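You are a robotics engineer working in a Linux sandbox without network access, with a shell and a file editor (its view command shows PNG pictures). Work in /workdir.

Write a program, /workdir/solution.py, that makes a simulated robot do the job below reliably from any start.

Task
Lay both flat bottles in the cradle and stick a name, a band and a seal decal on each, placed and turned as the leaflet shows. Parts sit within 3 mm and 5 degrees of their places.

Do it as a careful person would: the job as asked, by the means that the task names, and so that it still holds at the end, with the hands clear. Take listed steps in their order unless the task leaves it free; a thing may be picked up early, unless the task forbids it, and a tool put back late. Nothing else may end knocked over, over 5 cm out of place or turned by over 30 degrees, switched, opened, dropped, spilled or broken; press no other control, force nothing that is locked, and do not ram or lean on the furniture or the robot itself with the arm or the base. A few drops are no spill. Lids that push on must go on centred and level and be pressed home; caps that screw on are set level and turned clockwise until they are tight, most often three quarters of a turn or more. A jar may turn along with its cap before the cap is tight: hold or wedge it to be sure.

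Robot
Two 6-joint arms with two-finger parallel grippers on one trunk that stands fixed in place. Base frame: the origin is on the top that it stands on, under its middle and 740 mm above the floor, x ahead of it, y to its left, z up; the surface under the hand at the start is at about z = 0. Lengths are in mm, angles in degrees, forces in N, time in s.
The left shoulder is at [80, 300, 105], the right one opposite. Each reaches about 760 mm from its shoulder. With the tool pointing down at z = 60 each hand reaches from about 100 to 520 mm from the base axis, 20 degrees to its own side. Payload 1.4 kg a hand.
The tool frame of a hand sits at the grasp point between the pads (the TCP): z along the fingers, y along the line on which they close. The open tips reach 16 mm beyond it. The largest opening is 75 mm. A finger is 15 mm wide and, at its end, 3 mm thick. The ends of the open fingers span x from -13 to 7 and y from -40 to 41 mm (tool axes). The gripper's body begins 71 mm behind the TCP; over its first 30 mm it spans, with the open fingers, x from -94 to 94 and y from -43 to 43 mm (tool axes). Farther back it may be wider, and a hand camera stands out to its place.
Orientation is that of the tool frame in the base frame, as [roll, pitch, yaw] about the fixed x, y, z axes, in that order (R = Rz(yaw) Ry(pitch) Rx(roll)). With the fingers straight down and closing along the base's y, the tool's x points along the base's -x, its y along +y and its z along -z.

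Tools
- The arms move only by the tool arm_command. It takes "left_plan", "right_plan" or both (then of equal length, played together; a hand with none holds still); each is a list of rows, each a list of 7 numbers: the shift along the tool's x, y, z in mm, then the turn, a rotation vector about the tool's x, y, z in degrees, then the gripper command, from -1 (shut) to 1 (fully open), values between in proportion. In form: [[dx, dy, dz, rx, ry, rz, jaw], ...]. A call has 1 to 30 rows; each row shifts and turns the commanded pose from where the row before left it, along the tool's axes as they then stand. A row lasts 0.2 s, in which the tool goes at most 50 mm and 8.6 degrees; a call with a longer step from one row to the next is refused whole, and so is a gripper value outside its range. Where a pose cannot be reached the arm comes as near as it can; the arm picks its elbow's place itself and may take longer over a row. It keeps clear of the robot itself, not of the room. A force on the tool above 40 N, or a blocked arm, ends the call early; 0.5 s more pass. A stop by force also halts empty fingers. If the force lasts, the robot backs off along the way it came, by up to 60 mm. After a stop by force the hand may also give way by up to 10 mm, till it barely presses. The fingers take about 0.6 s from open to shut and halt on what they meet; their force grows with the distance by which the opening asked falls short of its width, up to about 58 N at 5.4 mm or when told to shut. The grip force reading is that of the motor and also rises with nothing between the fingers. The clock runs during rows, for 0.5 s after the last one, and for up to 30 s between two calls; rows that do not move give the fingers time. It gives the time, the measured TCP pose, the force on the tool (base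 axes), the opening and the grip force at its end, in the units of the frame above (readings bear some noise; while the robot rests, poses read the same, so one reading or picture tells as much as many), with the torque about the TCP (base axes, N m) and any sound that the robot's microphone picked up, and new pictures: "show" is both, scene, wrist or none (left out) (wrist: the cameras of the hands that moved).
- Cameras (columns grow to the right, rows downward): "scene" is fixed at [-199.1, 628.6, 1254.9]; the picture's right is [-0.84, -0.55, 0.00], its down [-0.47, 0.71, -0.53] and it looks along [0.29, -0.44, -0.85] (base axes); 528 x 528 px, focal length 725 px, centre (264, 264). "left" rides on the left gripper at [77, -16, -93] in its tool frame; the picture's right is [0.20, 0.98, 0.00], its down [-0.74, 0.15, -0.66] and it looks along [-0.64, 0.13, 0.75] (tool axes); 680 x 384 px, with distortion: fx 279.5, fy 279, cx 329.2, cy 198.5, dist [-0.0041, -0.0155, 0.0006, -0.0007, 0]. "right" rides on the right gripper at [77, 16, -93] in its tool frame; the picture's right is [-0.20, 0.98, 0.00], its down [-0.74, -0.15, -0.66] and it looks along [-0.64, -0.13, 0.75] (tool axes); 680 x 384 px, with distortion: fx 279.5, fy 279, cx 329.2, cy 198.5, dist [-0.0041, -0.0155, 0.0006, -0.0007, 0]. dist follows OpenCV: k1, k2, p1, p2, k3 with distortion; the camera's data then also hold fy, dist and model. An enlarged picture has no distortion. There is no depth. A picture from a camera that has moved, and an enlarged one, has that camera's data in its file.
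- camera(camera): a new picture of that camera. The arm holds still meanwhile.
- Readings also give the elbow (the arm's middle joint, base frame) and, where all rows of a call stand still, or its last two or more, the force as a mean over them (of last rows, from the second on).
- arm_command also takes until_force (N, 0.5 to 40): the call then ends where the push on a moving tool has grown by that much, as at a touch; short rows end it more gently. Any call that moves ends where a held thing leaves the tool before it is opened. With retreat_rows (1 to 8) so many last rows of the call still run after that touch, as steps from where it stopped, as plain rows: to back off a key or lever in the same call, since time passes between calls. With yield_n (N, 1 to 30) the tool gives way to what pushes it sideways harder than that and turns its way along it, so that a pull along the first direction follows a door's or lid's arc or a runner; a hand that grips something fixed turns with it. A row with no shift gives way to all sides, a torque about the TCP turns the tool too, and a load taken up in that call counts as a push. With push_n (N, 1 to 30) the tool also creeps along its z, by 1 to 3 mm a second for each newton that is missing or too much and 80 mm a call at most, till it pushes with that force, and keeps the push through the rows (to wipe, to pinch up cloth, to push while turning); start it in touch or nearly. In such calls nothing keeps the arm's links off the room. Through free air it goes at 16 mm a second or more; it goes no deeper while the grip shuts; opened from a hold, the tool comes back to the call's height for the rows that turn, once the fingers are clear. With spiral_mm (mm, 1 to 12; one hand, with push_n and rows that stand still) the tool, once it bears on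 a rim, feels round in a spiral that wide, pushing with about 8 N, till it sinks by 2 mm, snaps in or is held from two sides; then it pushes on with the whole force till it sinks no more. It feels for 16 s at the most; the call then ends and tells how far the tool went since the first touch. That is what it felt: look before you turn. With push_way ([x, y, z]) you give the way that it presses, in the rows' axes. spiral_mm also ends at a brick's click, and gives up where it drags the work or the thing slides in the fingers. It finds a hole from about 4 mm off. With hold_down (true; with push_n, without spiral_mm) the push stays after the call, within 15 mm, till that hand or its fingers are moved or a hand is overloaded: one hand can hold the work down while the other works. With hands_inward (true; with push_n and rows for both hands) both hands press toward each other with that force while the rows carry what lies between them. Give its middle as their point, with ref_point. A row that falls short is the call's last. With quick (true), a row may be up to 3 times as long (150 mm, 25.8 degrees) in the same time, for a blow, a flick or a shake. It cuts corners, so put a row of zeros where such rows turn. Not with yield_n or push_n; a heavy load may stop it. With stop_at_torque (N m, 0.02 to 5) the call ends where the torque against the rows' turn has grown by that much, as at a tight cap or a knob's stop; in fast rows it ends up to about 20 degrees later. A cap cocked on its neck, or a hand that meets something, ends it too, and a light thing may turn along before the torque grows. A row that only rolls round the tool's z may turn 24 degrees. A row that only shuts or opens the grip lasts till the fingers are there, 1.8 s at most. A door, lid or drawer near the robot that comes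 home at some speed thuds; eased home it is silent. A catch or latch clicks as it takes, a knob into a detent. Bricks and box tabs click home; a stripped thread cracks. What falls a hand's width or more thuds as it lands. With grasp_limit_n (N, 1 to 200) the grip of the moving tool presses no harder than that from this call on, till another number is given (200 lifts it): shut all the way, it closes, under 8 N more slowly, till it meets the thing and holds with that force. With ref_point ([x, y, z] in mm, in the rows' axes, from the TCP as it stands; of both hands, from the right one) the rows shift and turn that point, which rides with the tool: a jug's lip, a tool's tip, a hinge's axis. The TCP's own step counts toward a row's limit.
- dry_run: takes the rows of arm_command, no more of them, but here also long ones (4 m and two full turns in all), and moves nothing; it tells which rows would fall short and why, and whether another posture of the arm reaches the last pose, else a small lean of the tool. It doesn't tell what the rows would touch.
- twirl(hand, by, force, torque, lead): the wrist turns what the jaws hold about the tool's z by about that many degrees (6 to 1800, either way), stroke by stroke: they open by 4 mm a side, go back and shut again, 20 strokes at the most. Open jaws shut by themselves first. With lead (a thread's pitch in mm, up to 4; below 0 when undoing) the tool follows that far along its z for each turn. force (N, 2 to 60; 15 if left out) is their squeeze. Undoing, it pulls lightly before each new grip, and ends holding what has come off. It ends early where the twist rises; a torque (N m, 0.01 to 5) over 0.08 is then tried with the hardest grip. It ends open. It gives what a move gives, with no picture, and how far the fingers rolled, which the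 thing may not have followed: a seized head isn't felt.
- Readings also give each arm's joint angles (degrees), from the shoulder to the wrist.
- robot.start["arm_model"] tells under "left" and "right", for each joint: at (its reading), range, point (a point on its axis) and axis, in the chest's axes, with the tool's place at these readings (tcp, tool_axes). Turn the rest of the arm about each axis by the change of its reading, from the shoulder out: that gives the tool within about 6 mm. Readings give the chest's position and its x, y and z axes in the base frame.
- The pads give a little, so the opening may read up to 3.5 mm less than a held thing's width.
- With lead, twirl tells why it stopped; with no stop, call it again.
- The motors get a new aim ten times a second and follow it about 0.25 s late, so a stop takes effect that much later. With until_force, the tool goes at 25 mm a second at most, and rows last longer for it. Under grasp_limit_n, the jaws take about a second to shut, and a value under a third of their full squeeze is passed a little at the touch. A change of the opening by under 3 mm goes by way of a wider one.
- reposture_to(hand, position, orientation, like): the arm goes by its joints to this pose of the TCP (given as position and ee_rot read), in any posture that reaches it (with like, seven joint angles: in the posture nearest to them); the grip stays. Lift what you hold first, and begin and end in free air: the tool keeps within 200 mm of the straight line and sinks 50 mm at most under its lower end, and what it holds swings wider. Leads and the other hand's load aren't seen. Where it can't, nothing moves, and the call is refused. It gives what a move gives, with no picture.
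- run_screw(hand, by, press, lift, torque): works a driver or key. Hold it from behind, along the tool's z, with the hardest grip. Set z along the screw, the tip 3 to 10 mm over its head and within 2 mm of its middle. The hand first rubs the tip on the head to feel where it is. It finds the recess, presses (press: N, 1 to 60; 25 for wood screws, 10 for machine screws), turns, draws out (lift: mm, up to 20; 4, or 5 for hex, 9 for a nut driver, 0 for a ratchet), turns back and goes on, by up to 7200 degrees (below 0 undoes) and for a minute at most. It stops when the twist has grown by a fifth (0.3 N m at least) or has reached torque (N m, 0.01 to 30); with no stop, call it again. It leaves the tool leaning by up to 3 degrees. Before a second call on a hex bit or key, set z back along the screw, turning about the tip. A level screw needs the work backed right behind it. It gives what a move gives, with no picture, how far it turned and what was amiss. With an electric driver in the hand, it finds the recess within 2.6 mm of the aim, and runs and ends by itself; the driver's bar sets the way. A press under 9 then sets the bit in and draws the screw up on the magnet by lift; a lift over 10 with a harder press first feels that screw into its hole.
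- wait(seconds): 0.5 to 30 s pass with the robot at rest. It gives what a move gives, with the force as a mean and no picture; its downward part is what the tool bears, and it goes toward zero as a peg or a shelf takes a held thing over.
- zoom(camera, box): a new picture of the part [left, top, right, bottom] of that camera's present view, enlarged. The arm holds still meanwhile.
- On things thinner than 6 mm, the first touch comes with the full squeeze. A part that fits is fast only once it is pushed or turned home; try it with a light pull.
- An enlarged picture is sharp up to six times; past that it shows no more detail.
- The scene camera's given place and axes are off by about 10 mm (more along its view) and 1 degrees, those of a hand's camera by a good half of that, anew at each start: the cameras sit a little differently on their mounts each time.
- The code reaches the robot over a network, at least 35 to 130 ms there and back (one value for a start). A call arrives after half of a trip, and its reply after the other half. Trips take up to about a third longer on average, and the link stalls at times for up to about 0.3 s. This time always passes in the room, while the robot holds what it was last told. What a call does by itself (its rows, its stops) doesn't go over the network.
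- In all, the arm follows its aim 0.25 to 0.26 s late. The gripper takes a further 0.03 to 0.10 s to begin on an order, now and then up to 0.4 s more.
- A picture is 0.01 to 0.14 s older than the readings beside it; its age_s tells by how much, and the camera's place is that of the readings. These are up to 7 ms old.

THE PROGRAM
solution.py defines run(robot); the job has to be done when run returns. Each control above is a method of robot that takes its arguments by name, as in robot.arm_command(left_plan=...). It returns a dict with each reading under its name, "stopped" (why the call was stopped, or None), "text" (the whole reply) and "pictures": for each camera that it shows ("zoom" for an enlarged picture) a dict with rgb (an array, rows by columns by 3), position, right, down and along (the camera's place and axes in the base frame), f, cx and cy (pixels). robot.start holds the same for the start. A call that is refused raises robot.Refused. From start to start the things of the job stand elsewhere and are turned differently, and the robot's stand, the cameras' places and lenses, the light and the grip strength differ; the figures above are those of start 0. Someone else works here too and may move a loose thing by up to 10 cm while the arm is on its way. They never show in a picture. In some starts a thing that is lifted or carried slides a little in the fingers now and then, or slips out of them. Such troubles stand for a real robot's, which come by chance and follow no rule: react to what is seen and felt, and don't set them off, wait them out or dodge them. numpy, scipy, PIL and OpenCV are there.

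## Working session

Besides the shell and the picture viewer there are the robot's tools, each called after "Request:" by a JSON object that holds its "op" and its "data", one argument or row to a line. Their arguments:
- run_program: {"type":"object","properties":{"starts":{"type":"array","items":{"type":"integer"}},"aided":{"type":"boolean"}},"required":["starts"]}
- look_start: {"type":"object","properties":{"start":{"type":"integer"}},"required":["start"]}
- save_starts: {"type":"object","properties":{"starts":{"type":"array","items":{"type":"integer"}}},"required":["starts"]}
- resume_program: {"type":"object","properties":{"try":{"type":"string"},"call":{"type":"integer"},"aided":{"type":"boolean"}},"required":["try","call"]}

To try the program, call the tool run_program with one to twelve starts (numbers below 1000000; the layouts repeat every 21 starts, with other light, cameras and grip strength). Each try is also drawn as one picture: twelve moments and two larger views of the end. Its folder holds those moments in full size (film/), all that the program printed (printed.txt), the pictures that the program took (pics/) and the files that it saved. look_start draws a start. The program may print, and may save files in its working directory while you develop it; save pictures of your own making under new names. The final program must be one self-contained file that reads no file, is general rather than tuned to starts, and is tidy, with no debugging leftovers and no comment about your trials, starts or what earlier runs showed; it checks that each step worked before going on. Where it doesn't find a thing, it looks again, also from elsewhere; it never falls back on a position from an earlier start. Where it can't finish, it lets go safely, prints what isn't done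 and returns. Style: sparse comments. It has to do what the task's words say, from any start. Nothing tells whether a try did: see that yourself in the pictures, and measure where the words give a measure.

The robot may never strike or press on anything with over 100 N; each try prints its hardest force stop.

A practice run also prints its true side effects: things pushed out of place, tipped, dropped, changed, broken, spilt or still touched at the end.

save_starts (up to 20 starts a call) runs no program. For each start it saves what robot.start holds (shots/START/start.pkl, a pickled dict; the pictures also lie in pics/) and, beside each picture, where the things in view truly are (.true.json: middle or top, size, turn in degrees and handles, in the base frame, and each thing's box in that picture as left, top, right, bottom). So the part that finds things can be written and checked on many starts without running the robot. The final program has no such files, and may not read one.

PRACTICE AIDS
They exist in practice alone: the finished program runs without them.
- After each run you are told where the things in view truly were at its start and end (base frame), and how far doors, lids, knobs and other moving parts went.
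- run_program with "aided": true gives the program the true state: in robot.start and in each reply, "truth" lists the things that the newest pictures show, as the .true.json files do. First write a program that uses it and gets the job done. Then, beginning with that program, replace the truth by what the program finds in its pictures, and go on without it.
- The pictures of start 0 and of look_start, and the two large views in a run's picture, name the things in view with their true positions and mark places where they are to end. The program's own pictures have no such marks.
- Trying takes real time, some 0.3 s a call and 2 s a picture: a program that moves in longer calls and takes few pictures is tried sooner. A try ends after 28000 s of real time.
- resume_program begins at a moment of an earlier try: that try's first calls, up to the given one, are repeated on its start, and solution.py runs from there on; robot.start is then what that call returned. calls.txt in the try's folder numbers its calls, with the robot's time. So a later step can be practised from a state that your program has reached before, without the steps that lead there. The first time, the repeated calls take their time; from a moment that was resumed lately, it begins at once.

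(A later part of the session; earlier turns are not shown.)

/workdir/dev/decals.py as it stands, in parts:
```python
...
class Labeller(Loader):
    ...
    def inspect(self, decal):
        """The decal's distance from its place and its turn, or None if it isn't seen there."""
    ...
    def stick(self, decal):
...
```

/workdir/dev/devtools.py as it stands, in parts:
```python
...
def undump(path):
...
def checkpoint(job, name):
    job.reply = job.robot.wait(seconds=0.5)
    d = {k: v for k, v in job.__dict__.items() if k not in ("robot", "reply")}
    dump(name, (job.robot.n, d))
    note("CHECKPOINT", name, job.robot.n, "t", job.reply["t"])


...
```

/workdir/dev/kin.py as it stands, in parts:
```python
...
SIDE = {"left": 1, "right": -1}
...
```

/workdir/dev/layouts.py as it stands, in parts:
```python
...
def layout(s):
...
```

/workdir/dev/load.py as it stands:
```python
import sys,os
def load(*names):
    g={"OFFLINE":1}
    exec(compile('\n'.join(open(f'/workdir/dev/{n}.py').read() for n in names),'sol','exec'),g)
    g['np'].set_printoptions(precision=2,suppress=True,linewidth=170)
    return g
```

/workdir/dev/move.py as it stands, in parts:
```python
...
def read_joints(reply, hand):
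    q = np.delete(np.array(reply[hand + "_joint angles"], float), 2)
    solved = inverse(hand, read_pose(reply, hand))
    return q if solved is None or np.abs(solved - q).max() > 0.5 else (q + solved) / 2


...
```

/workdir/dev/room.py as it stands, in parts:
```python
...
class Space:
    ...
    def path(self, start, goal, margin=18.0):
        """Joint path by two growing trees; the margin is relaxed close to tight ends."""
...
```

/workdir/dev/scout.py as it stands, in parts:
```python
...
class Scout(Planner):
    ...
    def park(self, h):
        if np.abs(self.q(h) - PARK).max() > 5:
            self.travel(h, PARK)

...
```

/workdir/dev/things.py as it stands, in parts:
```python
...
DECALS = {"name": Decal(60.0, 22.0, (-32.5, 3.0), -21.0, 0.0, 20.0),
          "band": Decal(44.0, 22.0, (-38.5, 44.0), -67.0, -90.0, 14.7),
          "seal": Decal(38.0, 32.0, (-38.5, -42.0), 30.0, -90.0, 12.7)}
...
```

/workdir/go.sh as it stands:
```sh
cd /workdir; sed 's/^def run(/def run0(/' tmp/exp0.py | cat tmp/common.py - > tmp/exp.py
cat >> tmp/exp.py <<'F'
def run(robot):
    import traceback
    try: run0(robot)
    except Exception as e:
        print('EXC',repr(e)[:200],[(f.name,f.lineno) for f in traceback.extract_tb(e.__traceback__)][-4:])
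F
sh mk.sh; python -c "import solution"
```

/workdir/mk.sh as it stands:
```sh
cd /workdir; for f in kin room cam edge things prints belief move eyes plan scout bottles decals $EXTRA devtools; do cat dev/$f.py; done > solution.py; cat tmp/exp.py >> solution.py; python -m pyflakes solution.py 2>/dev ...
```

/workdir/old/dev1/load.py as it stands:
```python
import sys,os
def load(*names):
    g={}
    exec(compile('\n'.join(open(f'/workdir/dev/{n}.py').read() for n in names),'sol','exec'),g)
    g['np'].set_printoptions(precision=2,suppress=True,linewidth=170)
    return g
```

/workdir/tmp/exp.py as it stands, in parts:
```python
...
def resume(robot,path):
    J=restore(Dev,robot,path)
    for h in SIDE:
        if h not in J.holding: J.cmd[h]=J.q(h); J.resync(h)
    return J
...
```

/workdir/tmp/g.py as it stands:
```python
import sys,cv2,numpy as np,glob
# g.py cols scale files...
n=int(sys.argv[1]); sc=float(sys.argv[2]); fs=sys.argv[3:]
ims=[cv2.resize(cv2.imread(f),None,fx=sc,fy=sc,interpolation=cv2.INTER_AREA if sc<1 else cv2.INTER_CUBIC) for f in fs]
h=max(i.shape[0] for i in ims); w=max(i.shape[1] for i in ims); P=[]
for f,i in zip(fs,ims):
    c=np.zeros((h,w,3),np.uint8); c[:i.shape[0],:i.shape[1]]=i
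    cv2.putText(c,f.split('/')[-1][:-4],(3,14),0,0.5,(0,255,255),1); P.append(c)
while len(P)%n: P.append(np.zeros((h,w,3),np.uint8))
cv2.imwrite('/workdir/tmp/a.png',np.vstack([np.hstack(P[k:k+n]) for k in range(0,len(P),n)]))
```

```bash
cd /workdir && cat dev/cam.py dev/edge.py dev/things.py dev/prints.py dev/layouts.py tmp/p1.py
```

```text
# ---------------------------------------------------------------- pictures

class View:
    """A picture with its lens; `told` is the camera's pose as the robot reports it."""

    def __init__(self, pic, stance=None):
        self.rgb = np.asarray(pic["rgb"])
        self.f = np.array([pic["f"], pic.get("fy", pic["f"])], float)
        self.c = np.array([pic["cx"], pic["cy"]], float) - 0.5
        self.dist = np.array(pic["dist"], float) if pic.get("dist") is not None else np.zeros(5)
        u, _, vt = np.linalg.svd(np.c_[pic["right"], pic["down"], pic["along"]])
        self.told = pose(u @ vt, pic["position"])
        self.size = np.array(self.rgb.shape[1::-1])
        self.stance, self.maps = stance, {}
        self.mask, self.screens, self.balls = np.zeros(self.rgb.shape[:2], np.float32), [], MAST

    def pixel(self, P):
        """Pixels of points given in the camera's frame."""
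        xy = P[..., :2] / np.maximum(P[..., 2:], 1e-3)
        if self.dist.any():
            k1, k2, p1, p2, k3 = self.dist
            x, y = xy[..., 0], xy[..., 1]
            r2 = np.minimum(x * x + y * y, 2.6)
            k = 1 + r2 * (k1 + r2 * (k2 + r2 * k3))
            xy = np.stack([x * k + 2 * p1 * x * y + p2 * (r2 + 2 * x * x),
                           y * k + p1 * (r2 + 2 * y * y) + 2 * p2 * x * y], -1)
        return xy * self.f + self.c

    def rays(self, uv):
        K = np.array([[self.f[0], 0, self.c[0]], [0, self.f[1], self.c[1]], [0, 0, 1]])
        xy = cv2.undistortPoints(np.asarray(uv, float).reshape(-1, 1, 2), K, self.dist).reshape(-1, 2)
        return np.c_[xy, np.ones(len(xy))]

    def inside(self, uv, edge=1):
        return ((uv >= edge) & (uv <= self.size - 1 - edge)).all(-1)


def sample(img, uv):
    uv = np.asarray(uv, np.float32)
    flat = uv.reshape(-1, 2)
    pad = 1000 - len(flat) % 1000
    grid = np.pad(flat, ((0, pad), (0, 0))).reshape(-1, 1000, 2)
    out = cv2.remap(img, grid, None, cv2.INTER_LINEAR, borderMode=cv2.BORDER_REPLICATE)
    return out.reshape(-1, *img.shape[2:])[:len(flat)].reshape(*uv.shape[:-1], *img.shape[2:])


def colour_map(view, name):
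    """A picture in which things of the named colour are high."""
    if name not in view.maps:
        r, g, b = np.moveaxis(view.rgb.astype(np.float32), 2, 0)
        view.maps[name] = cv2.GaussianBlur({
            "blue": lambda: b - 0.5 * (r + g),
            "red": lambda: 150 * (r - 0.5 * (g + b)) / (r + 60),
            "warm": lambda: r - b,
            "gold": lambda: np.minimum(r, g) - b,
            "white": lambda: np.minimum(np.minimum(r, g), b),
            "dark": lambda: -(r + g + b) / 3,
        }[name](), (0, 0), 0.6)
    return view.maps[name]


def colour_slope(view, name, blur):
    """Gradient of a colour map, scaled so that a step edge gives its height."""
    if (name, blur) not in view.maps:
        smooth = cv2.GaussianBlur(colour_map(view, name), (0, 0), blur)
        view.maps[name, blur] = np.dstack(np.gradient(smooth)[::-1]) * np.float32(2.5 * blur + 1)
    return view.maps[name, blur]


def block(x0, x1, y0, y1, z0, z1=None):
    zs = (z0,) if z1 is None else (z0, z1)
    return np.array([(x, y, z) for z in zs for x, y in ((x0, y0), (x1, y0), (x1, y1), (x0, y1))], float)


def outline(view, T, corners, spacing=4.0):
    """Points on the silhouette of a convex solid, with their outward normals in the picture."""
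    P, none = apply(T, corners), (np.zeros((0, 3)), np.zeros((0, 2)))
    if P[:, 2].min() < 8:
        return none
    xy = P[:, :2] / P[:, 2:]
    i = cv2.convexHull(xy.astype(np.float32), returnPoints=False).ravel()
    j = np.roll(i, -1)
    run = np.r_[0, np.cumsum(np.linalg.norm(xy[j] - xy[i], axis=1) * view.f[0])]
    at = np.arange(spacing / 2, run[-1], max(spacing, run[-1] / 400))
    if len(at) < 3:
        return none
    k = np.searchsorted(run, at) - 1
    i, j, s = i[k], j[k], (at - run[k]) / (run[k + 1] - run[k])
    t = (s * P[i, 2] / (s * P[i, 2] + (1 - s) * P[j, 2]))[:, None]
    Q = P[i] + (P[j] - P[i]) * t
    uv = view.pixel(Q)
    d = view.pixel(Q + (P[j] - P[i]) * 1e-3) - uv
    normal = np.c_[d[:, 1], -d[:, 0]] / (np.linalg.norm(d, axis=1)[:, None] + 1e-12)
    keep = view.inside(uv, 3) & ((Q[:, :2] ** 2).sum(1) < 2.4 * Q[:, 2] ** 2)
    return (corners[i] + (corners[j] - corners[i]) * t)[keep], normal[keep]


def behind_boxes(Q, boxes):
    """Which points lie behind one of the boxes; all in the camera's frame."""
    out = np.zeros(len(Q), bool)
    for T, half in boxes:
        a, d = -T[:3, 3] @ T[:3, :3], Q @ T[:3, :3]
        d = np.where(np.abs(d) < 1e-9, 1e-9, d)
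        t0, t1 = (-half - a) / d, (half - a) / d
        enter, leave = np.minimum(t0, t1).max(1), np.maximum(t0, t1).min(1)
        out |= (enter < leave) & (leave > 0) & (enter < 1 - 1.5 / np.linalg.norm(d, axis=1))
    return out


def behind_balls(Q, balls):
    t = np.clip(Q @ balls[:, :3].T / (Q ** 2).sum(1)[:, None], 0, 1)
    return (np.linalg.norm(Q[:, None] * t[..., None] - balls[:, :3], axis=2) < balls[:, 3]).any(1)


def find_edges(img, uv, normal, reach, least):
    """Offsets along the normals to where the picture falls most steeply, with how steeply."""
    steps = np.arange(-reach - 2, reach + 2.01, 0.5)
    along = np.c_[-normal[:, 1], normal[:, 0]]
    line = uv[:, None] + normal[:, None] * steps[None, :, None]
    profile = sum(sample(img, line + along[:, None] * k) for k in (-1, 0, 1)) / 3
    fall = (profile[:, :-4] - profile[:, 4:] + profile[:, 1:-3] - profile[:, 3:-1]) / 1.5
    steps = steps[2:-2]
    peak = (fall[:, 1:-1] >= fall[:, :-2]) & (fall[:, 1:-1] >= fall[:, 2:])
    k = np.argmax(fall[:, 1:-1] * peak * np.exp(-0.7 * (steps[1:-1] / reach) ** 2), axis=1) + 1
    n = np.arange(len(uv))
    a, b, c = fall[n, k - 1], fall[n, k], fall[n, k + 1]
    offset = steps[k] + 0.25 * np.clip((a - c) / np.minimum(a - 2 * b + c, -1e-6), -1, 1)
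    return offset, np.where(peak[n, k - 1] & (b > least), b, 0.0)


BLADE = np.array([(7, 0, 16), (7, 3, 16), (-6, 0, 16), (-6, 3, 16), (8, 0, -66), (8, 19, -66), (-60, 0, -50),
                  (-88, 0, -66), (-88, 19, -66)], float)


def finger_mask(view, mount, gap, pad=3.0):
    """Where the hand's own fingers and rail stand in its picture."""
    mask = np.zeros(view.rgb.shape[:2], np.uint8)
    parts = [(BLADE + (0, gap / 2, 0)) * (1, s, 1) for s in (1, -1)]
    for corners in parts + [block(-90, 10, -gap / 2 - 22, gap / 2 + 22, -80, -62)]:
        P = apply(inv(mount), corners)
        uv = P[:, :2] / np.maximum(P[:, 2:], 5) * view.f + view.c
        cv2.fillConvexPoly(mask, cv2.convexHull(np.clip(uv, -9000, 9000).astype(np.int32)), 1)
    size = 2 * int(pad * view.f[0] / 130) + 1
    return cv2.dilate(mask, np.ones((size, size), np.uint8)).astype(np.float32)


# ---------------------------------------------------------------- the things of the job (mm, in their own frames)

Solid = namedtuple("Solid", "key corners colour least cut", defaults=[-1e9])
Decal = namedtuple("Decal", "length width on_feeder along turn flap")

CRADLE = ("cradle",)
THINGS = [CRADLE] + [(kind, side) for kind in ("feeder", "bottle") for side in SIDE]
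BED_Y, BED_Z, LINER_Z, FEEDER_EDGE = 68.0, 24.0, 75.0, -40.7
DECALS = {"name": Decal(60.0, 22.0, (-32.5, 3.0), -21.0, 0.0, 20.0),
          "band": Decal(44.0, 22.0, (-38.5, 44.0), -67.0, -90.0, 14.7),
          "seal": Decal(38.0, 32.0, (-38.5, -42.0), 30.0, -90.0, 12.7)}
FINGER = np.array([(5, 0, 16), (5, 1.8, 16), (-7, 2, 16), (-7, 0, 16),
                   (7, 0, -6), (7, 5.1, -6), (-19.4, 5.8, -6), (-19.4, -1.3, -6)])
# cuts across the bottle's body: place along it, half width, half height, radius of the corners
BOTTLE_CUTS = [(-87, 26, 14.3, 4.5), (-86, 27.9, 16.1, 6.2), (-84, 28.7, 17, 7), (48, 28.7, 17, 7),
               (55, 26.8, 16.3, 7), (60, 21.8, 14.5, 7), (61.8, 15, 12, 7)]


def bottle_shape(cuts=BOTTLE_CUTS):
    turns = np.radians([0, 30, 60, 90])
    return np.array([(x, s * (w - r + r * math.cos(a)), 17 + t * (h - r + r * math.sin(a)))
                     for x, w, h, r in cuts for a in turns for s in (1, -1) for t in (1, -1)])


BOTTLE = bottle_shape()


def decal_shape(kind):
    a, b = DECALS[kind].length / 2, DECALS[kind].width / 2
    return np.array([(a, 0, 0), (0, b, 0), (-a, 0, 0), (0, -b, 0)]) if kind == "seal" else block(-a, a, -b, b, 0)


def finger_solids(hand, gap):
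    return [Solid(("fingers", hand), (FINGER + (0, gap / 2, 0)) * (1, s, 1), "dark", 10, -3.0) for s in (1, -1)]


def cradle_solids(free):
    beds = [Solid(CRADLE, block(-82.4, 51.6, -29.2, 29.2, 18, BED_Z) + (0, SIDE[s] * BED_Y, 0), "blue", 10) for s in free]
    return beds + [Solid(CRADLE, block(-96, 92.2, -112.1, 112.1, 0, 4), "dark", 12)]


def feeder_solids(key, stock):
    return [Solid(key, block(FEEDER_EDGE, 38.6, -64, 64, LINER_Z), "white", 25)] + [
        Solid(key, apply(T, decal_shape(kind)), "warm", 20) for kind, T in stock if kind != "seal"]


def screens_of(key):
    """Boxes just inside a thing, which hide what lies behind it."""
    here = np.eye(4)
    if key[0] == "feeder":
        return [box(here, (-38, -63, 0), (37, 63, 73))]
    if key[0] != "cradle":
        return [box(here, (-85, -26, 2), (50, 26, 32))]
    guides = [box(here, (x - 9, y - 4, 0), (x + 9, y + 4, 42)) for x in (40, -72) for y in (102, 34, -34, -102)]
    return guides + [box(here, (-92, y - 23, 0), (-85, y + 23, 42)) for y in (BED_Y, -BED_Y)]


# ---------------------------------------------------------------- finding things in a plan view

CELL = 3.0
PLAN = np.stack(np.meshgrid(np.arange(-30, 600, CELL), np.arange(-660, 660, CELL), indexing="ij"), -1)


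def plan_view(view, camera, z):
    """How much each cell of a level plane looks red, blue, white or warm: 0 to 1, and where it is in sight."""
    Q = apply(inv(camera), np.dstack([PLAN, np.full(PLAN.shape[:2], z)]))
    uv = view.pixel(Q)
    seen = view.inside(uv) & ((Q[..., :2] ** 2).sum(2) < 2.4 * Q[..., 2] ** 2) & (Q[..., 2] > 0)
    seen &= sample(view.mask, uv) < 0.5
    r, g, b = np.moveaxis(sample(cv2.GaussianBlur(view.rgb.astype(np.float32), (0, 0), 0.9), uv), 2, 0)
    pale = np.minimum(np.minimum(r, g), b)
    near = seen & (PLAN[..., 0] < 380) & (np.abs(PLAN[..., 1]) < 540) & (np.maximum(r, b) < 1.6 * pale)
    table = np.percentile(pale[near], 55) if near.sum() > 200 else 110.0
    looks = {"red": ((r - np.maximum(g, b)) / (r + 20) - 0.22) / 0.15,
             "blue": ((b - np.maximum(r, g)) / (b + 15) - 0.2) / 0.15,
             "white": (pale / table - 1.15) / 0.25, "warm": ((r - b) / (r + 20) - 0.2) / 0.15}
    return {name: np.clip(v, 0, 1).astype(np.float32) for name, v in looks.items()}, seen


def pattern(kind, stock=()):
    """Level of a thing's top, and rectangles (x0, x1, y0, y1) that must (+) or must not (-) have a look."""
    if kind == "bottle":
        return 24.0, [("red", -1, (-97, 71, -40, 40)), ("red", 1, (-87, 61, -30, 30))]
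    if kind == "cradle":
        return BED_Z, [("blue", w, (-82 - e, 52 + e, y - 29 - e, y + 29 + e)) for y in (BED_Y, -BED_Y)
                       for w, e in ((-1, 10), (1, 0))]
    if kind == "leaflet":
        return 2.0, [("white", -1, (-24, 12, -240, 240)), ("white", 1, (0, 18, -210, 210))]
    parts = [("white", -1, (-51, 49, -74, 74)), ("white", 1, (-41, 39, -64, 64))]
    for kind, T in stock:
        corners = apply(T, decal_shape(kind) * (0.5 if kind == "seal" else 1))
        bounds = (corners[:, 0].min(), corners[:, 0].max(), corners[:, 1].min(), corners[:, 1].max())
        parts += [("white", -2, bounds)] if kind == "seal" else [("white", 0, bounds), ("warm", 2, bounds)]
    return LINER_Z, parts


def best_match(plans, parts, yaws, region):
    """Place (x, y, yaw) where the pattern fits best, and how well, from 0 to 1 for a whole and flawless one."""
    n = int(max(math.hypot(max(map(abs, r[:2])), max(map(abs, r[2:]))) for *_, r in parts) / CELL) + 1
    u, v = np.meshgrid(*[np.arange(-n, n + 1) * CELL] * 2, indexing="ij")
    count = np.maximum(sum(seen for _, seen in plans), 1)
    signs = {name: (sum((2 * looks[name] - 1) * seen for looks, seen in plans) / count).astype(np.float32)
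             for name, *_ in parts}
    best = (-1.0, None)
    for yaw in yaws:
        c, s = math.cos(math.radians(yaw)), math.sin(math.radians(yaw))
        x, y = c * u + s * v, c * v - s * u
        kernels = {name: np.zeros(u.shape, np.float32) for name in signs}
        for name, weight, (x0, x1, y0, y1) in parts:
            kernels[name][(x >= x0) & (x <= x1) & (y >= y0) & (y <= y1)] = weight
        score = sum(cv2.filter2D(signs[name], -1, k, borderType=cv2.BORDER_CONSTANT) for name, k in kernels.items())
        score = np.where(region, score, -1e9) / sum(np.abs(k).sum() for k in kernels.values())
        i = np.unravel_index(np.argmax(score), score.shape)
        best = max(best, (float(score[i]), (*PLAN[i], yaw)), key=lambda b: b[0])
    return best


# ---------------------------------------------------------------- finding a decal by its gold print

FINE = 3.0  # cells to the mm


def cells(a, b):
    x, y = np.meshgrid(np.arange(-round(a * FINE), round(a * FINE) + 1), np.arange(-round(b * FINE), round(b * FINE) + 1))
    return np.dstack([x, y, 0 * x]) / FINE


def within(kind, p, margin):
    a, b = DECALS[kind].length / 2, DECALS[kind].width / 2
    x, y = np.abs(p[..., 0]), np.abs(p[..., 1])
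    return (x * b + y * a - a * b) / math.hypot(a, b) < margin if kind == "seal" else np.maximum(x - a, y - b) < margin


def relief(img):
    return cv2.GaussianBlur(img, (0, 0), 0.35 * FINE) - cv2.GaussianBlur(img, (0, 0), 1.8 * FINE)


def gold_at(view, T, p):
    """The gold in a picture at points of a frame, and which of them are in sight."""
    uv = view.pixel(apply(T, p))
    return sample(colour_map(view, "gold"), uv), view.inside(uv) & (sample(view.mask, uv) < 0.5)


class Print:
    """A decal's look, taken from a picture in which its pose T is known."""

    def __init__(self, kind, view, T):
        self.kind, self.p = kind, cells(DECALS[kind].length / 2 + 3, DECALS[kind].width / 2 + 3)
        gold, seen = gold_at(view, T, self.p)
        inside = within(kind, self.p, 0.2)
        self.look = relief(gold * inside)
        self.quality = float(self.look[within(kind, self.p, -1)].std() * seen[inside].all())
        keep("print", 128 + 4 * self.look)

    def find(self, view, T, reach=9.0, held=False):
        """How well the print is seen near the pose T, its (x, y, turn) there, and the height of a held one's fold."""
        d = DECALS[self.kind]
        fold = d.flap - d.length / 2
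        used = within(self.kind, self.p, 2) & (self.p[..., 0] > (fold + 1.5 if held else -99))
        field = cells(self.p[-1, -1, 0] + reach, self.p[-1, -1, 1] + reach)
        look, best = (self.look * used).astype(np.float32), (0.0, np.zeros(3))

        def laid(x, y, turn, height=0.0):
            slope = math.degrees(math.atan2(height, d.length - d.flap))
            end = pose(None, (d.length / 2, 0, 0))
            return T @ flat_pose(x, y, turn) @ end @ pose(rot("y", slope)) @ inv(end)

        for turn, height in itertools.product(np.arange(-1.6 * reach, 1.7 * reach, 2.4), (0, 3, 6) if held else (0,)):
            gold, seen = gold_at(view, laid(0, 0, turn, height), field)
            img = relief(gold) * seen
            power = cv2.matchTemplate(img * img, used.astype(np.float32), cv2.TM_CCORR) + 0.5 * used.sum()
            score = cv2.matchTemplate(img, look, cv2.TM_CCORR) / np.sqrt(power * (look ** 2).sum())
            j, i = np.unravel_index(np.argmax(score), score.shape)
            if score[j, i] > best[0]:
                shift = rot("z", turn)[:2, :2] @ (np.array([i, j]) / FINE - reach)
                best = float(score[j, i]), np.r_[shift, turn, height]

        def misfit(v):
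            gold, seen = gold_at(view, laid(*v[:3], v[3] * held), self.p)
            img = (relief(gold) * seen)[used]
            return np.r_[img / (np.linalg.norm(img) + 1e-6) - look[used] / np.linalg.norm(look), 0.03 * (v[3] - 2)]

        if best[0] < 0.25:
            return best[0], np.zeros(3), 0.0
        v = best[1]
        for _ in range(6):
            J = np.array([(misfit(v + e) - misfit(v - e)) / 0.3 for e in 0.15 * np.eye(4)]).T
            v = v - np.clip(1.5 * np.linalg.lstsq(J, misfit(v), rcond=None)[0], -1, 1)
        keep("match", np.vstack([128 + 4 * relief(gold_at(view, laid(*v[:3], v[3] * held), self.p)[0]), 128 + 4 * look]))
        return float(1 - (misfit(v)[:-1] ** 2).sum() / 2), v[:3], float(v[3])
import json
import functools
@functools.cache
def layout(s):
    T={}
    for c in ['scene','left','right']:
        for t in json.load(open(f'/workdir/shots/{s}/pics/000_{c}.true.json'))['things']:
            T[(t['name'],tuple(t['centre']))]=t
    L={'y0':{2:-60}.get(s)}
    for (n,c),t in T.items():
        if n=='decal squeegee': L['y0']=c[1]
    for (n,c),t in T.items():
        h='left' if c[1]>L['y0'] else 'right'
        if n=='decal feeder': L['feeder',h]=(c[0],c[1],t['yaw']+90)
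        if n=='flat red bottle': L['bottle',h]=(c[0],c[1],t['yaw']+90)
        if n=='leaflet': L['leaflet']=(c[0],c[1],t['yaw']+90)
        for k in ('name','band','seal'):
            if n.endswith(k+' decal'): L[k,h]=c[:2]
    return L
import sys; sys.path.insert(0,'dev')
from load import load; G=load('kin','room','cam','edge','things','prints','belief','move','eyes','plan','devtools'); globals().update(G)
from layouts import layout
import pickle,time
def world(s,seated=True):
    L=layout(s)
    class R: start=pickle.load(open(f'shots/{s}/start.pkl','rb'))
    E=Planner(R); B=E.belief
    B.set(CRADLE,(1,1,1),(165,L['y0'],0))
    for h in SIDE:
        B.set(('feeder',h),(1,1,1),L['feeder',h])
        B.set(('bottle',h),(1,1,1),(168,L['y0']+68*SIDE[h],0) if seated else L['bottle',h]); B.rest['bottle',h]=26 if seated else 0
    E.leaflet=flat_pose(*L['leaflet'])@flat_pose(-96,0,0)
    return E
if __name__=='__main__':
  for s in map(int,sys.argv[1:]):
    E=world(s); out=''; t=time.time()
    for kind in DECALS:
        for side in SIDE:
            d=(kind,side); o=E.choose_pinch(d,E.on_feeder(d),E.on_bottle(d)); del E.slots[d]
            out+=f'{kind[0]}{side[0]}:'+(f'{o[0][1].hand[0].upper()}{o[0][1].flip} {o[0][1].skew:+3d} {o[0][1].pick}/{o[0][1].lay} c{o[0][0]:2.0f} n{len(o):<2d}' if o else '-------------------- ')+'| '
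    print(f'{s:2d}',out,round(time.time()-t),flush=True)
```

View /workdir/start0/pics/000_scene.png

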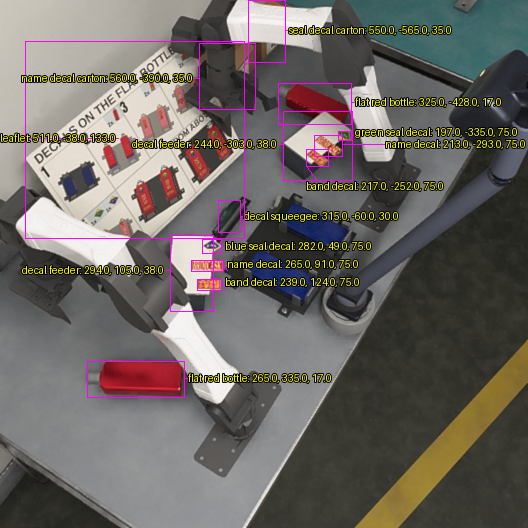

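```bash
cd /workdir && (python tmp/p1.py 0 1 2 3 4 5 6 7 8 9 > tmp/t1.txt & python tmp/p1.py 10 11 12 13 14 15 16 17 18 19 > tmp/t2.txt; wait); cat tmp/t1.txt tmp/t2.txt; python - <<'E'
import sys; sys.path.insert(0,'dev')
from layouts import layout
for s in range(20):
    L=layout(s); print(s,L['y0'],*[(k[0][0]+k[1][0],tuple(round(v) for v in L[k])) for k in [('feeder','left'),('feeder','right'),('bottle','left'),('bottle','right')]],tuple(round(v) for v in L['leaflet']))
E
```

```text
 0 nl:R1  +0 50/65 c 9 n2 | nr:R1  +0 75/65 c27 n2 | bl:L0  +0 50/50 c 0 n4 | br:R1  +0 70/85 c49 n2 | sl:L0  +0 50/50 c10 n6 | sr:R0 +30 65/70 c39 n4 |  5
 1 nl:R1  +0 50/55 c 9 n2 | nr:R1  +0 50/65 c 6 n2 | bl:L0  +0 50/50 c 0 n3 | br:L0 -15 50/50 c 8 n4 | sl:L0  +0 50/80 c32 n5 | sr:R0 +30 50/70 c23 n5 |  6
 2 nl:L0  +0 75/65 c29 n1 | nr:R1  +0 75/65 c27 n2 | bl:L1 -15 70/55 c21 n5 | br:R1  +0 70/85 c53 n3 | sl:L0  +0 70/50 c21 n5 | sr:R0 +15 60/75 c27 n3 |  5
 3 nl:L0  +0 75/65 c37 n1 | nr:R1  +0 50/65 c11 n3 | bl:-------------------- | br:L0 -15 50/50 c 8 n6 | sl:L0  +0 65/50 c16 n3 | sr:L0 -15 60/40 c17 n3 |  6
 4 nl:L0  +0 75/65 c20 n1 | nr:R1  +0 55/65 c12 n2 | bl:L0  +0 70/50 c14 n6 | br:L0 -15 55/50 c 9 n3 | sl:L0 +15 55/50 c 6 n3 | sr:R0 +30 55/70 c24 n4 |  6
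 5 nl:L0  +0 50/65 c 6 n1 | nr:R1  +0 75/65 c36 n1 | bl:L0  +0 55/50 c 2 n6 | br:R1 -15 75/85 c83 n1 | sl:L0 +15 50/50 c 5 n3 | sr:-------------------- |  6
 6 nl:L0  +0 55/65 c 7 n2 | nr:R1  +0 65/65 c12 n1 | bl:L1  +0 50/55 c 1 n7 | br:L0 -15 70/50 c18 n4 | sl:L1  +0 55/50 c 1 n6 | sr:R1  +0 65/85 c35 n5 |  5
 7 nl:R1  +0 55/65 c19 n1 | nr:-------------------- | bl:L0  +0 75/50 c30 n3 | br:R0  +0 65/90 c54 n2 | sl:L0  +0 70/55 c26 n4 | sr:R0 +15 50/75 c25 n1 |  6
 8 nl:L0  +0 60/65 c10 n3 | nr:-------------------- | bl:L0  +0 65/60 c12 n5 | br:L0 -15 45/50 c18 n1 | sl:L0 +15 50/65 c17 n1 | sr:-------------------- |  6
 9 nl:-------------------- | nr:R1  +0 55/65 c12 n2 | bl:-------------------- | br:L0 -15 50/50 c 8 n4 | sl:L0 +15 70/50 c28 n2 | sr:R0 +30 50/70 c24 n4 |  5
10 nl:L0  +0 65/65 c12 n1 | nr:R1  +0 60/65 c14 n2 | bl:L0  +0 65/50 c 9 n7 | br:L0 -15 55/50 c 9 n3 | sl:L0 +15 60/50 c 8 n5 | sr:R1  +0 55/80 c26 n4 |  5
11 nl:L0  +0 60/65 c 9 n2 | nr:-------------------- | bl:L0  +0 60/60 c 6 n7 | br:L0 -15 40/50 c10 n4 | sl:L1 -15 65/50 c11 n4 | sr:-------------------- |  6
12 nl:L0  +0 50/65 c 6 n2 | nr:R1  +0 50/65 c11 n2 | bl:L0  +0 60/50 c 3 n4 | br:L0 -15 50/50 c24 n4 | sl:L0 +15 50/50 c 5 n4 | sr:R0 +30 50/70 c24 n4 |  6
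13 nl:R1 +15 50/50 c17 n2 | nr:R1  +0 50/65 c 6 n2 | bl:L0 +15 70/60 c29 n3 | br:L0 -15 50/50 c 8 n5 | sl:L0 +15 55/65 c23 n3 | sr:L0  +0 50/45 c 5 n4 |  5
14 nl:L0  +0 50/65 c 6 n2 | nr:R1  +0 75/65 c23 n1 | bl:L1  +0 50/55 c 1 n7 | br:L0 -15 50/50 c 8 n3 | sl:L1  +0 55/50 c 2 n5 | sr:R1 -15 75/90 c105 n1 |  5
15 nl:R1  +0 40/65 c19 n2 | nr:R1  +0 50/65 c11 n3 | bl:R1  +0 40/85 c51 n1 | br:L0 -15 50/50 c 8 n3 | sl:L0  +0 65/50 c16 n3 | sr:R0 +30 50/70 c24 n4 |  5
16 nl:L0  +0 75/65 c21 n2 | nr:L0  +0 35/60 c 9 n2 | bl:L1  +0 55/55 c 2 n6 | br:L0 -15 50/50 c 8 n5 | sl:L1  +0 70/50 c14 n6 | sr:L0  +0 30/45 c19 n4 |  6
17 nl:L0  +0 50/65 c 6 n1 | nr:R1  +0 65/65 c17 n3 | bl:L0  +0 50/50 c 0 n6 | br:L0 -15 50/50 c 8 n4 | sl:L0 +15 50/50 c 5 n5 | sr:R1  +0 65/80 c31 n4 |  6
18 nl:L0  +0 60/65 c 9 n3 | nr:R1  +0 60/65 c11 n1 | bl:L0  +0 65/60 c 9 n5 | br:R1  +0 55/85 c44 n4 | sl:L0 +15 50/65 c17 n1 | sr:R0 +30 55/75 c26 n5 |  5
19 nl:L0  +0 50/65 c 6 n2 | nr:R1  +0 70/65 c17 n1 | bl:L0  +0 65/60 c10 n4 | br:R1  +0 70/85 c53 n2 | sl:L0 +15 50/65 c25 n3 | sr:R1  +0 70/85 c45 n5 |  6
0 -60.0 ('fl', (294, 105, 30)) ('fr', (244, -303, -13)) ('bl', (265, 335, 30)) ('br', (325, -428, 0)) (511, -38, -7)
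1 -10.0 ('fl', (289, 160, 37)) ('fr', (318, -244, -14)) ('bl', (241, 342, 28)) ('br', (241, -416, 33)) (496, 77, -7)
2 -60 ('fl', (191, 183, -37)) ('fr', (256, -303, 14)) ('bl', (293, 352, 13)) ('br', (167, -470, 16)) (488, -57, 4)
3 -60.0 ('fl', (174, 163, 9)) ('fr', (291, -209, -24)) ('bl', (280, 294, -8)) ('br', (299, -386, -13)) (502, -46, 4)
4 -60.0 ('fl', (229, 176, -4)) ('fr', (299, -232, -7)) ('bl', (314, 345, 12)) ('br', (270, -455, 19)) (512, -58, 3)
5 -10.0 ('fl', (296, 174, 6)) ('fr', (211, -250, 3)) ('bl', (250, 411, -12)) ('br', (214, -400, 14)) (508, 80, -6)
6 40.0 ('fl', (297, 266, -16)) ('fr', (253, -196, 5)) ('bl', (137, 461, 14)) ('br', (302, -356, 15)) (504, 72, 5)
7 -60.0 ('fl', (140, 148, 35)) ('fr', (264, -287, 37)) ('bl', (345, 309, 31)) ('br', (247, -464, 29)) (485, -1, -7)
8 40.0 ('fl', (277, 193, 11)) ('fr', (156, -208, 1)) ('bl', (241, 347, 25)) ('br', (356, -270, 26)) (448, 37, 1)
9 -60.0 ('fl', (158, 181, -2)) ('fr', (302, -307, -17)) ('bl', (248, 301, 2)) ('br', (318, -441, -2)) (530, -30, 2)
10 -60.0 ('fl', (233, 173, -18)) ('fr', (293, -227, -7)) ('bl', (255, 325, -1)) ('br', (272, -406, -16)) (492, -56, 3)
11 40.0 ('fl', (289, 286, 17)) ('fr', (194, -183, -9)) ('bl', (135, 467, -3)) ('br', (297, -353, 33)) (488, 77, 4)
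12 -60.0 ('fl', (305, 176, 18)) ('fr', (313, -222, 9)) ('bl', (271, 341, 22)) ('br', (115, -485, 11)) (530, -24, 1)
13 40.0 ('fl', (271, 241, 32)) ('fr', (323, -128, -12)) ('bl', (129, 470, -16)) ('br', (279, -267, 7)) (513, 109, -1)
14 40.0 ('fl', (334, 247, -1)) ('fr', (237, -196, -13)) ('bl', (120, 464, -19)) ('br', (324, -354, -2)) (507, 36, 1)
15 -60.0 ('fl', (177, 184, 30)) ('fr', (326, -224, -5)) ('bl', (211, 353, -25)) ('br', (288, -381, -30)) (496, -4, -1)
16 40.0 ('fl', (256, 288, -17)) ('fr', (228, -195, -36)) ('bl', (250, 444, -10)) ('br', (329, -350, -12)) (481, 42, -3)
17 -60.0 ('fl', (307, 181, 4)) ('fr', (283, -224, -16)) ('bl', (248, 346, 17)) ('br', (232, -425, -29)) (525, 30, -2)
18 40.0 ('fl', (281, 190, 11)) ('fr', (260, -208, 22)) ('bl', (279, 387, 43)) ('br', (243, -385, 18)) (496, 167, -5)
19 40.0 ('fl', (300, 204, 30)) ('fr', (188, -151, 28)) ('bl', (229, 364, 8)) ('br', (302, -304, -4)) (516, 125, -1)
```

```bash
cd /workdir && cat tmp/l.sh tmp/s.sh; ls runs | tail -12; cat > tmp/exp0.py <<'E'
def run(robot):
    t=robot.start['t']
    import pickle
    best=None
    for s in (4,12,17):
        p=f'/workdir/runs/046_start{s}/bottles.pkl'
        n,d=undump(p)
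        e=sum(np.abs(d['cmd'][h]-read_joints(robot.start,h)).sum() for h in SIDE)
        if best is None or e<best[0]: best=e,p
    J=resume(robot,best[1])
    for kind in DECALS:
        for side in SIDE:
            J.stick((kind,side)); checkpoint(J,kind+side)
    for kind in DECALS:
        for side in SIDE: print(kind,side,J.inspect((kind,side)))
    for h in SIDE: J.park(h)
E
sh go.sh
```

```text
d=${1:-$(ls -d runs/* | tail -1)}; grep -v "fit\|settle\|print" $d/log.txt | sed 's/\[(.*//' | cut -c1-150
d=${1:-$(ls -d runs/* | tail -1)}; cd $d/ov; python /workdir/tmp/g.py ${2:-3} ${3:-0.6} *spy*
044_start4
045_start4
046_start12
046_start17
046_start4
047_start4
048_start4
049_start4
050_start4
051_start4
052_start12
053_start17
```

Request:
{"op": "resume_program", "data": {
  "try": "046_start4",
  "call": 137,
  "aided": true
}}

```text
start 4: the program ran to its end; ended at 980 s after 534 calls; force stops 0; side effects: none; picture: runs/054_start4/film.png
truly, at the start (base frame, mm): flat red bottle middle [314.0, 345.0, 17.0], turned -78.0 degrees; band decal middle [194.0, 223.0, 75.0], turned -4.0 degrees; name decal middle [197.0, 182.0, 75.0], turned -94.0 degrees; blue seal decal middle [187.0, 138.0, 75.0], turned -4.0 degrees; flat red bottle middle [270.0, -455.0, 17.0], turned -71.0 degrees; band decal middle [266.0, -183.0, 75.0], turned -7.0 degrees; name decal middle [267.0, -225.0, 75.0], turned -97.0 degrees; green seal decal middle [255.0, -269.0, 75.0], turned -7.0 degrees; decal feeder middle [299.0, -232.0, 38.0], turned -97.0 degrees; name decal carton middle [560.0, -390.0, 35.0], turned -87.0 degrees; decal feeder middle [229.0, 176.0, 38.0], turned -94.0 degrees; leaflet middle [512.0, -58.0, 133.0], turned -87.0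 degrees; decal squeegee middle [315.0, -60.0, 30.0], turned -90.0 degrees; seal decal carton middle [550.0, -565.0, 35.0], turned -95.0 degrees
truly, at the end (base frame, mm): flat red bottle middle [168.0, 8.0, 43.0], turned -90.0 degrees; name decal middle [149.0, 9.0, 60.0], turned -90.0 degrees; blue seal decal middle [199.0, 8.0, 60.0], turned -90.0 degrees; flat red bottle middle [168.0, -127.0, 43.0], turned -90.0 degrees; band decal middle [104.0, -127.0, 60.0], turned -90.0 degrees; name decal middle [149.0, -128.0, 60.0], turned -90.0 degrees; green seal decal middle [199.0, -127.0, 60.0], turned -90.0 degrees; decal feeder middle [299.0, -232.0, 38.0], turned -97.0 degrees; seal decal carton middle [550.0, -565.0, 35.0], turned -95.0 degrees; decal feeder middle [229.0, 176.0, 38.0], turned -94.0 degrees; name decal carton middle [560.0, -390.0, 35.0], turned -87.0 degrees
357 TROUBLE ('band', 'left') the decal stayed on the feeder
379 TROUBLE ('band', 'left') the decal stayed on the feeder
385 TROUBLE ('band', 'left') no hand can carry it there
name left (0.8646691948707848, np.float64(0.16771886976910955))
name right (2.046958586525064, np.float64(0.147289923581298))
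band left None
band right (2.7782701132823466, np.float64(0.16401744463985457))
seal left (0.6236855429911654, np.float64(0.27721465144655205))
seal right (0.7547478840770099, np.float64(0.6352941421303069))
```

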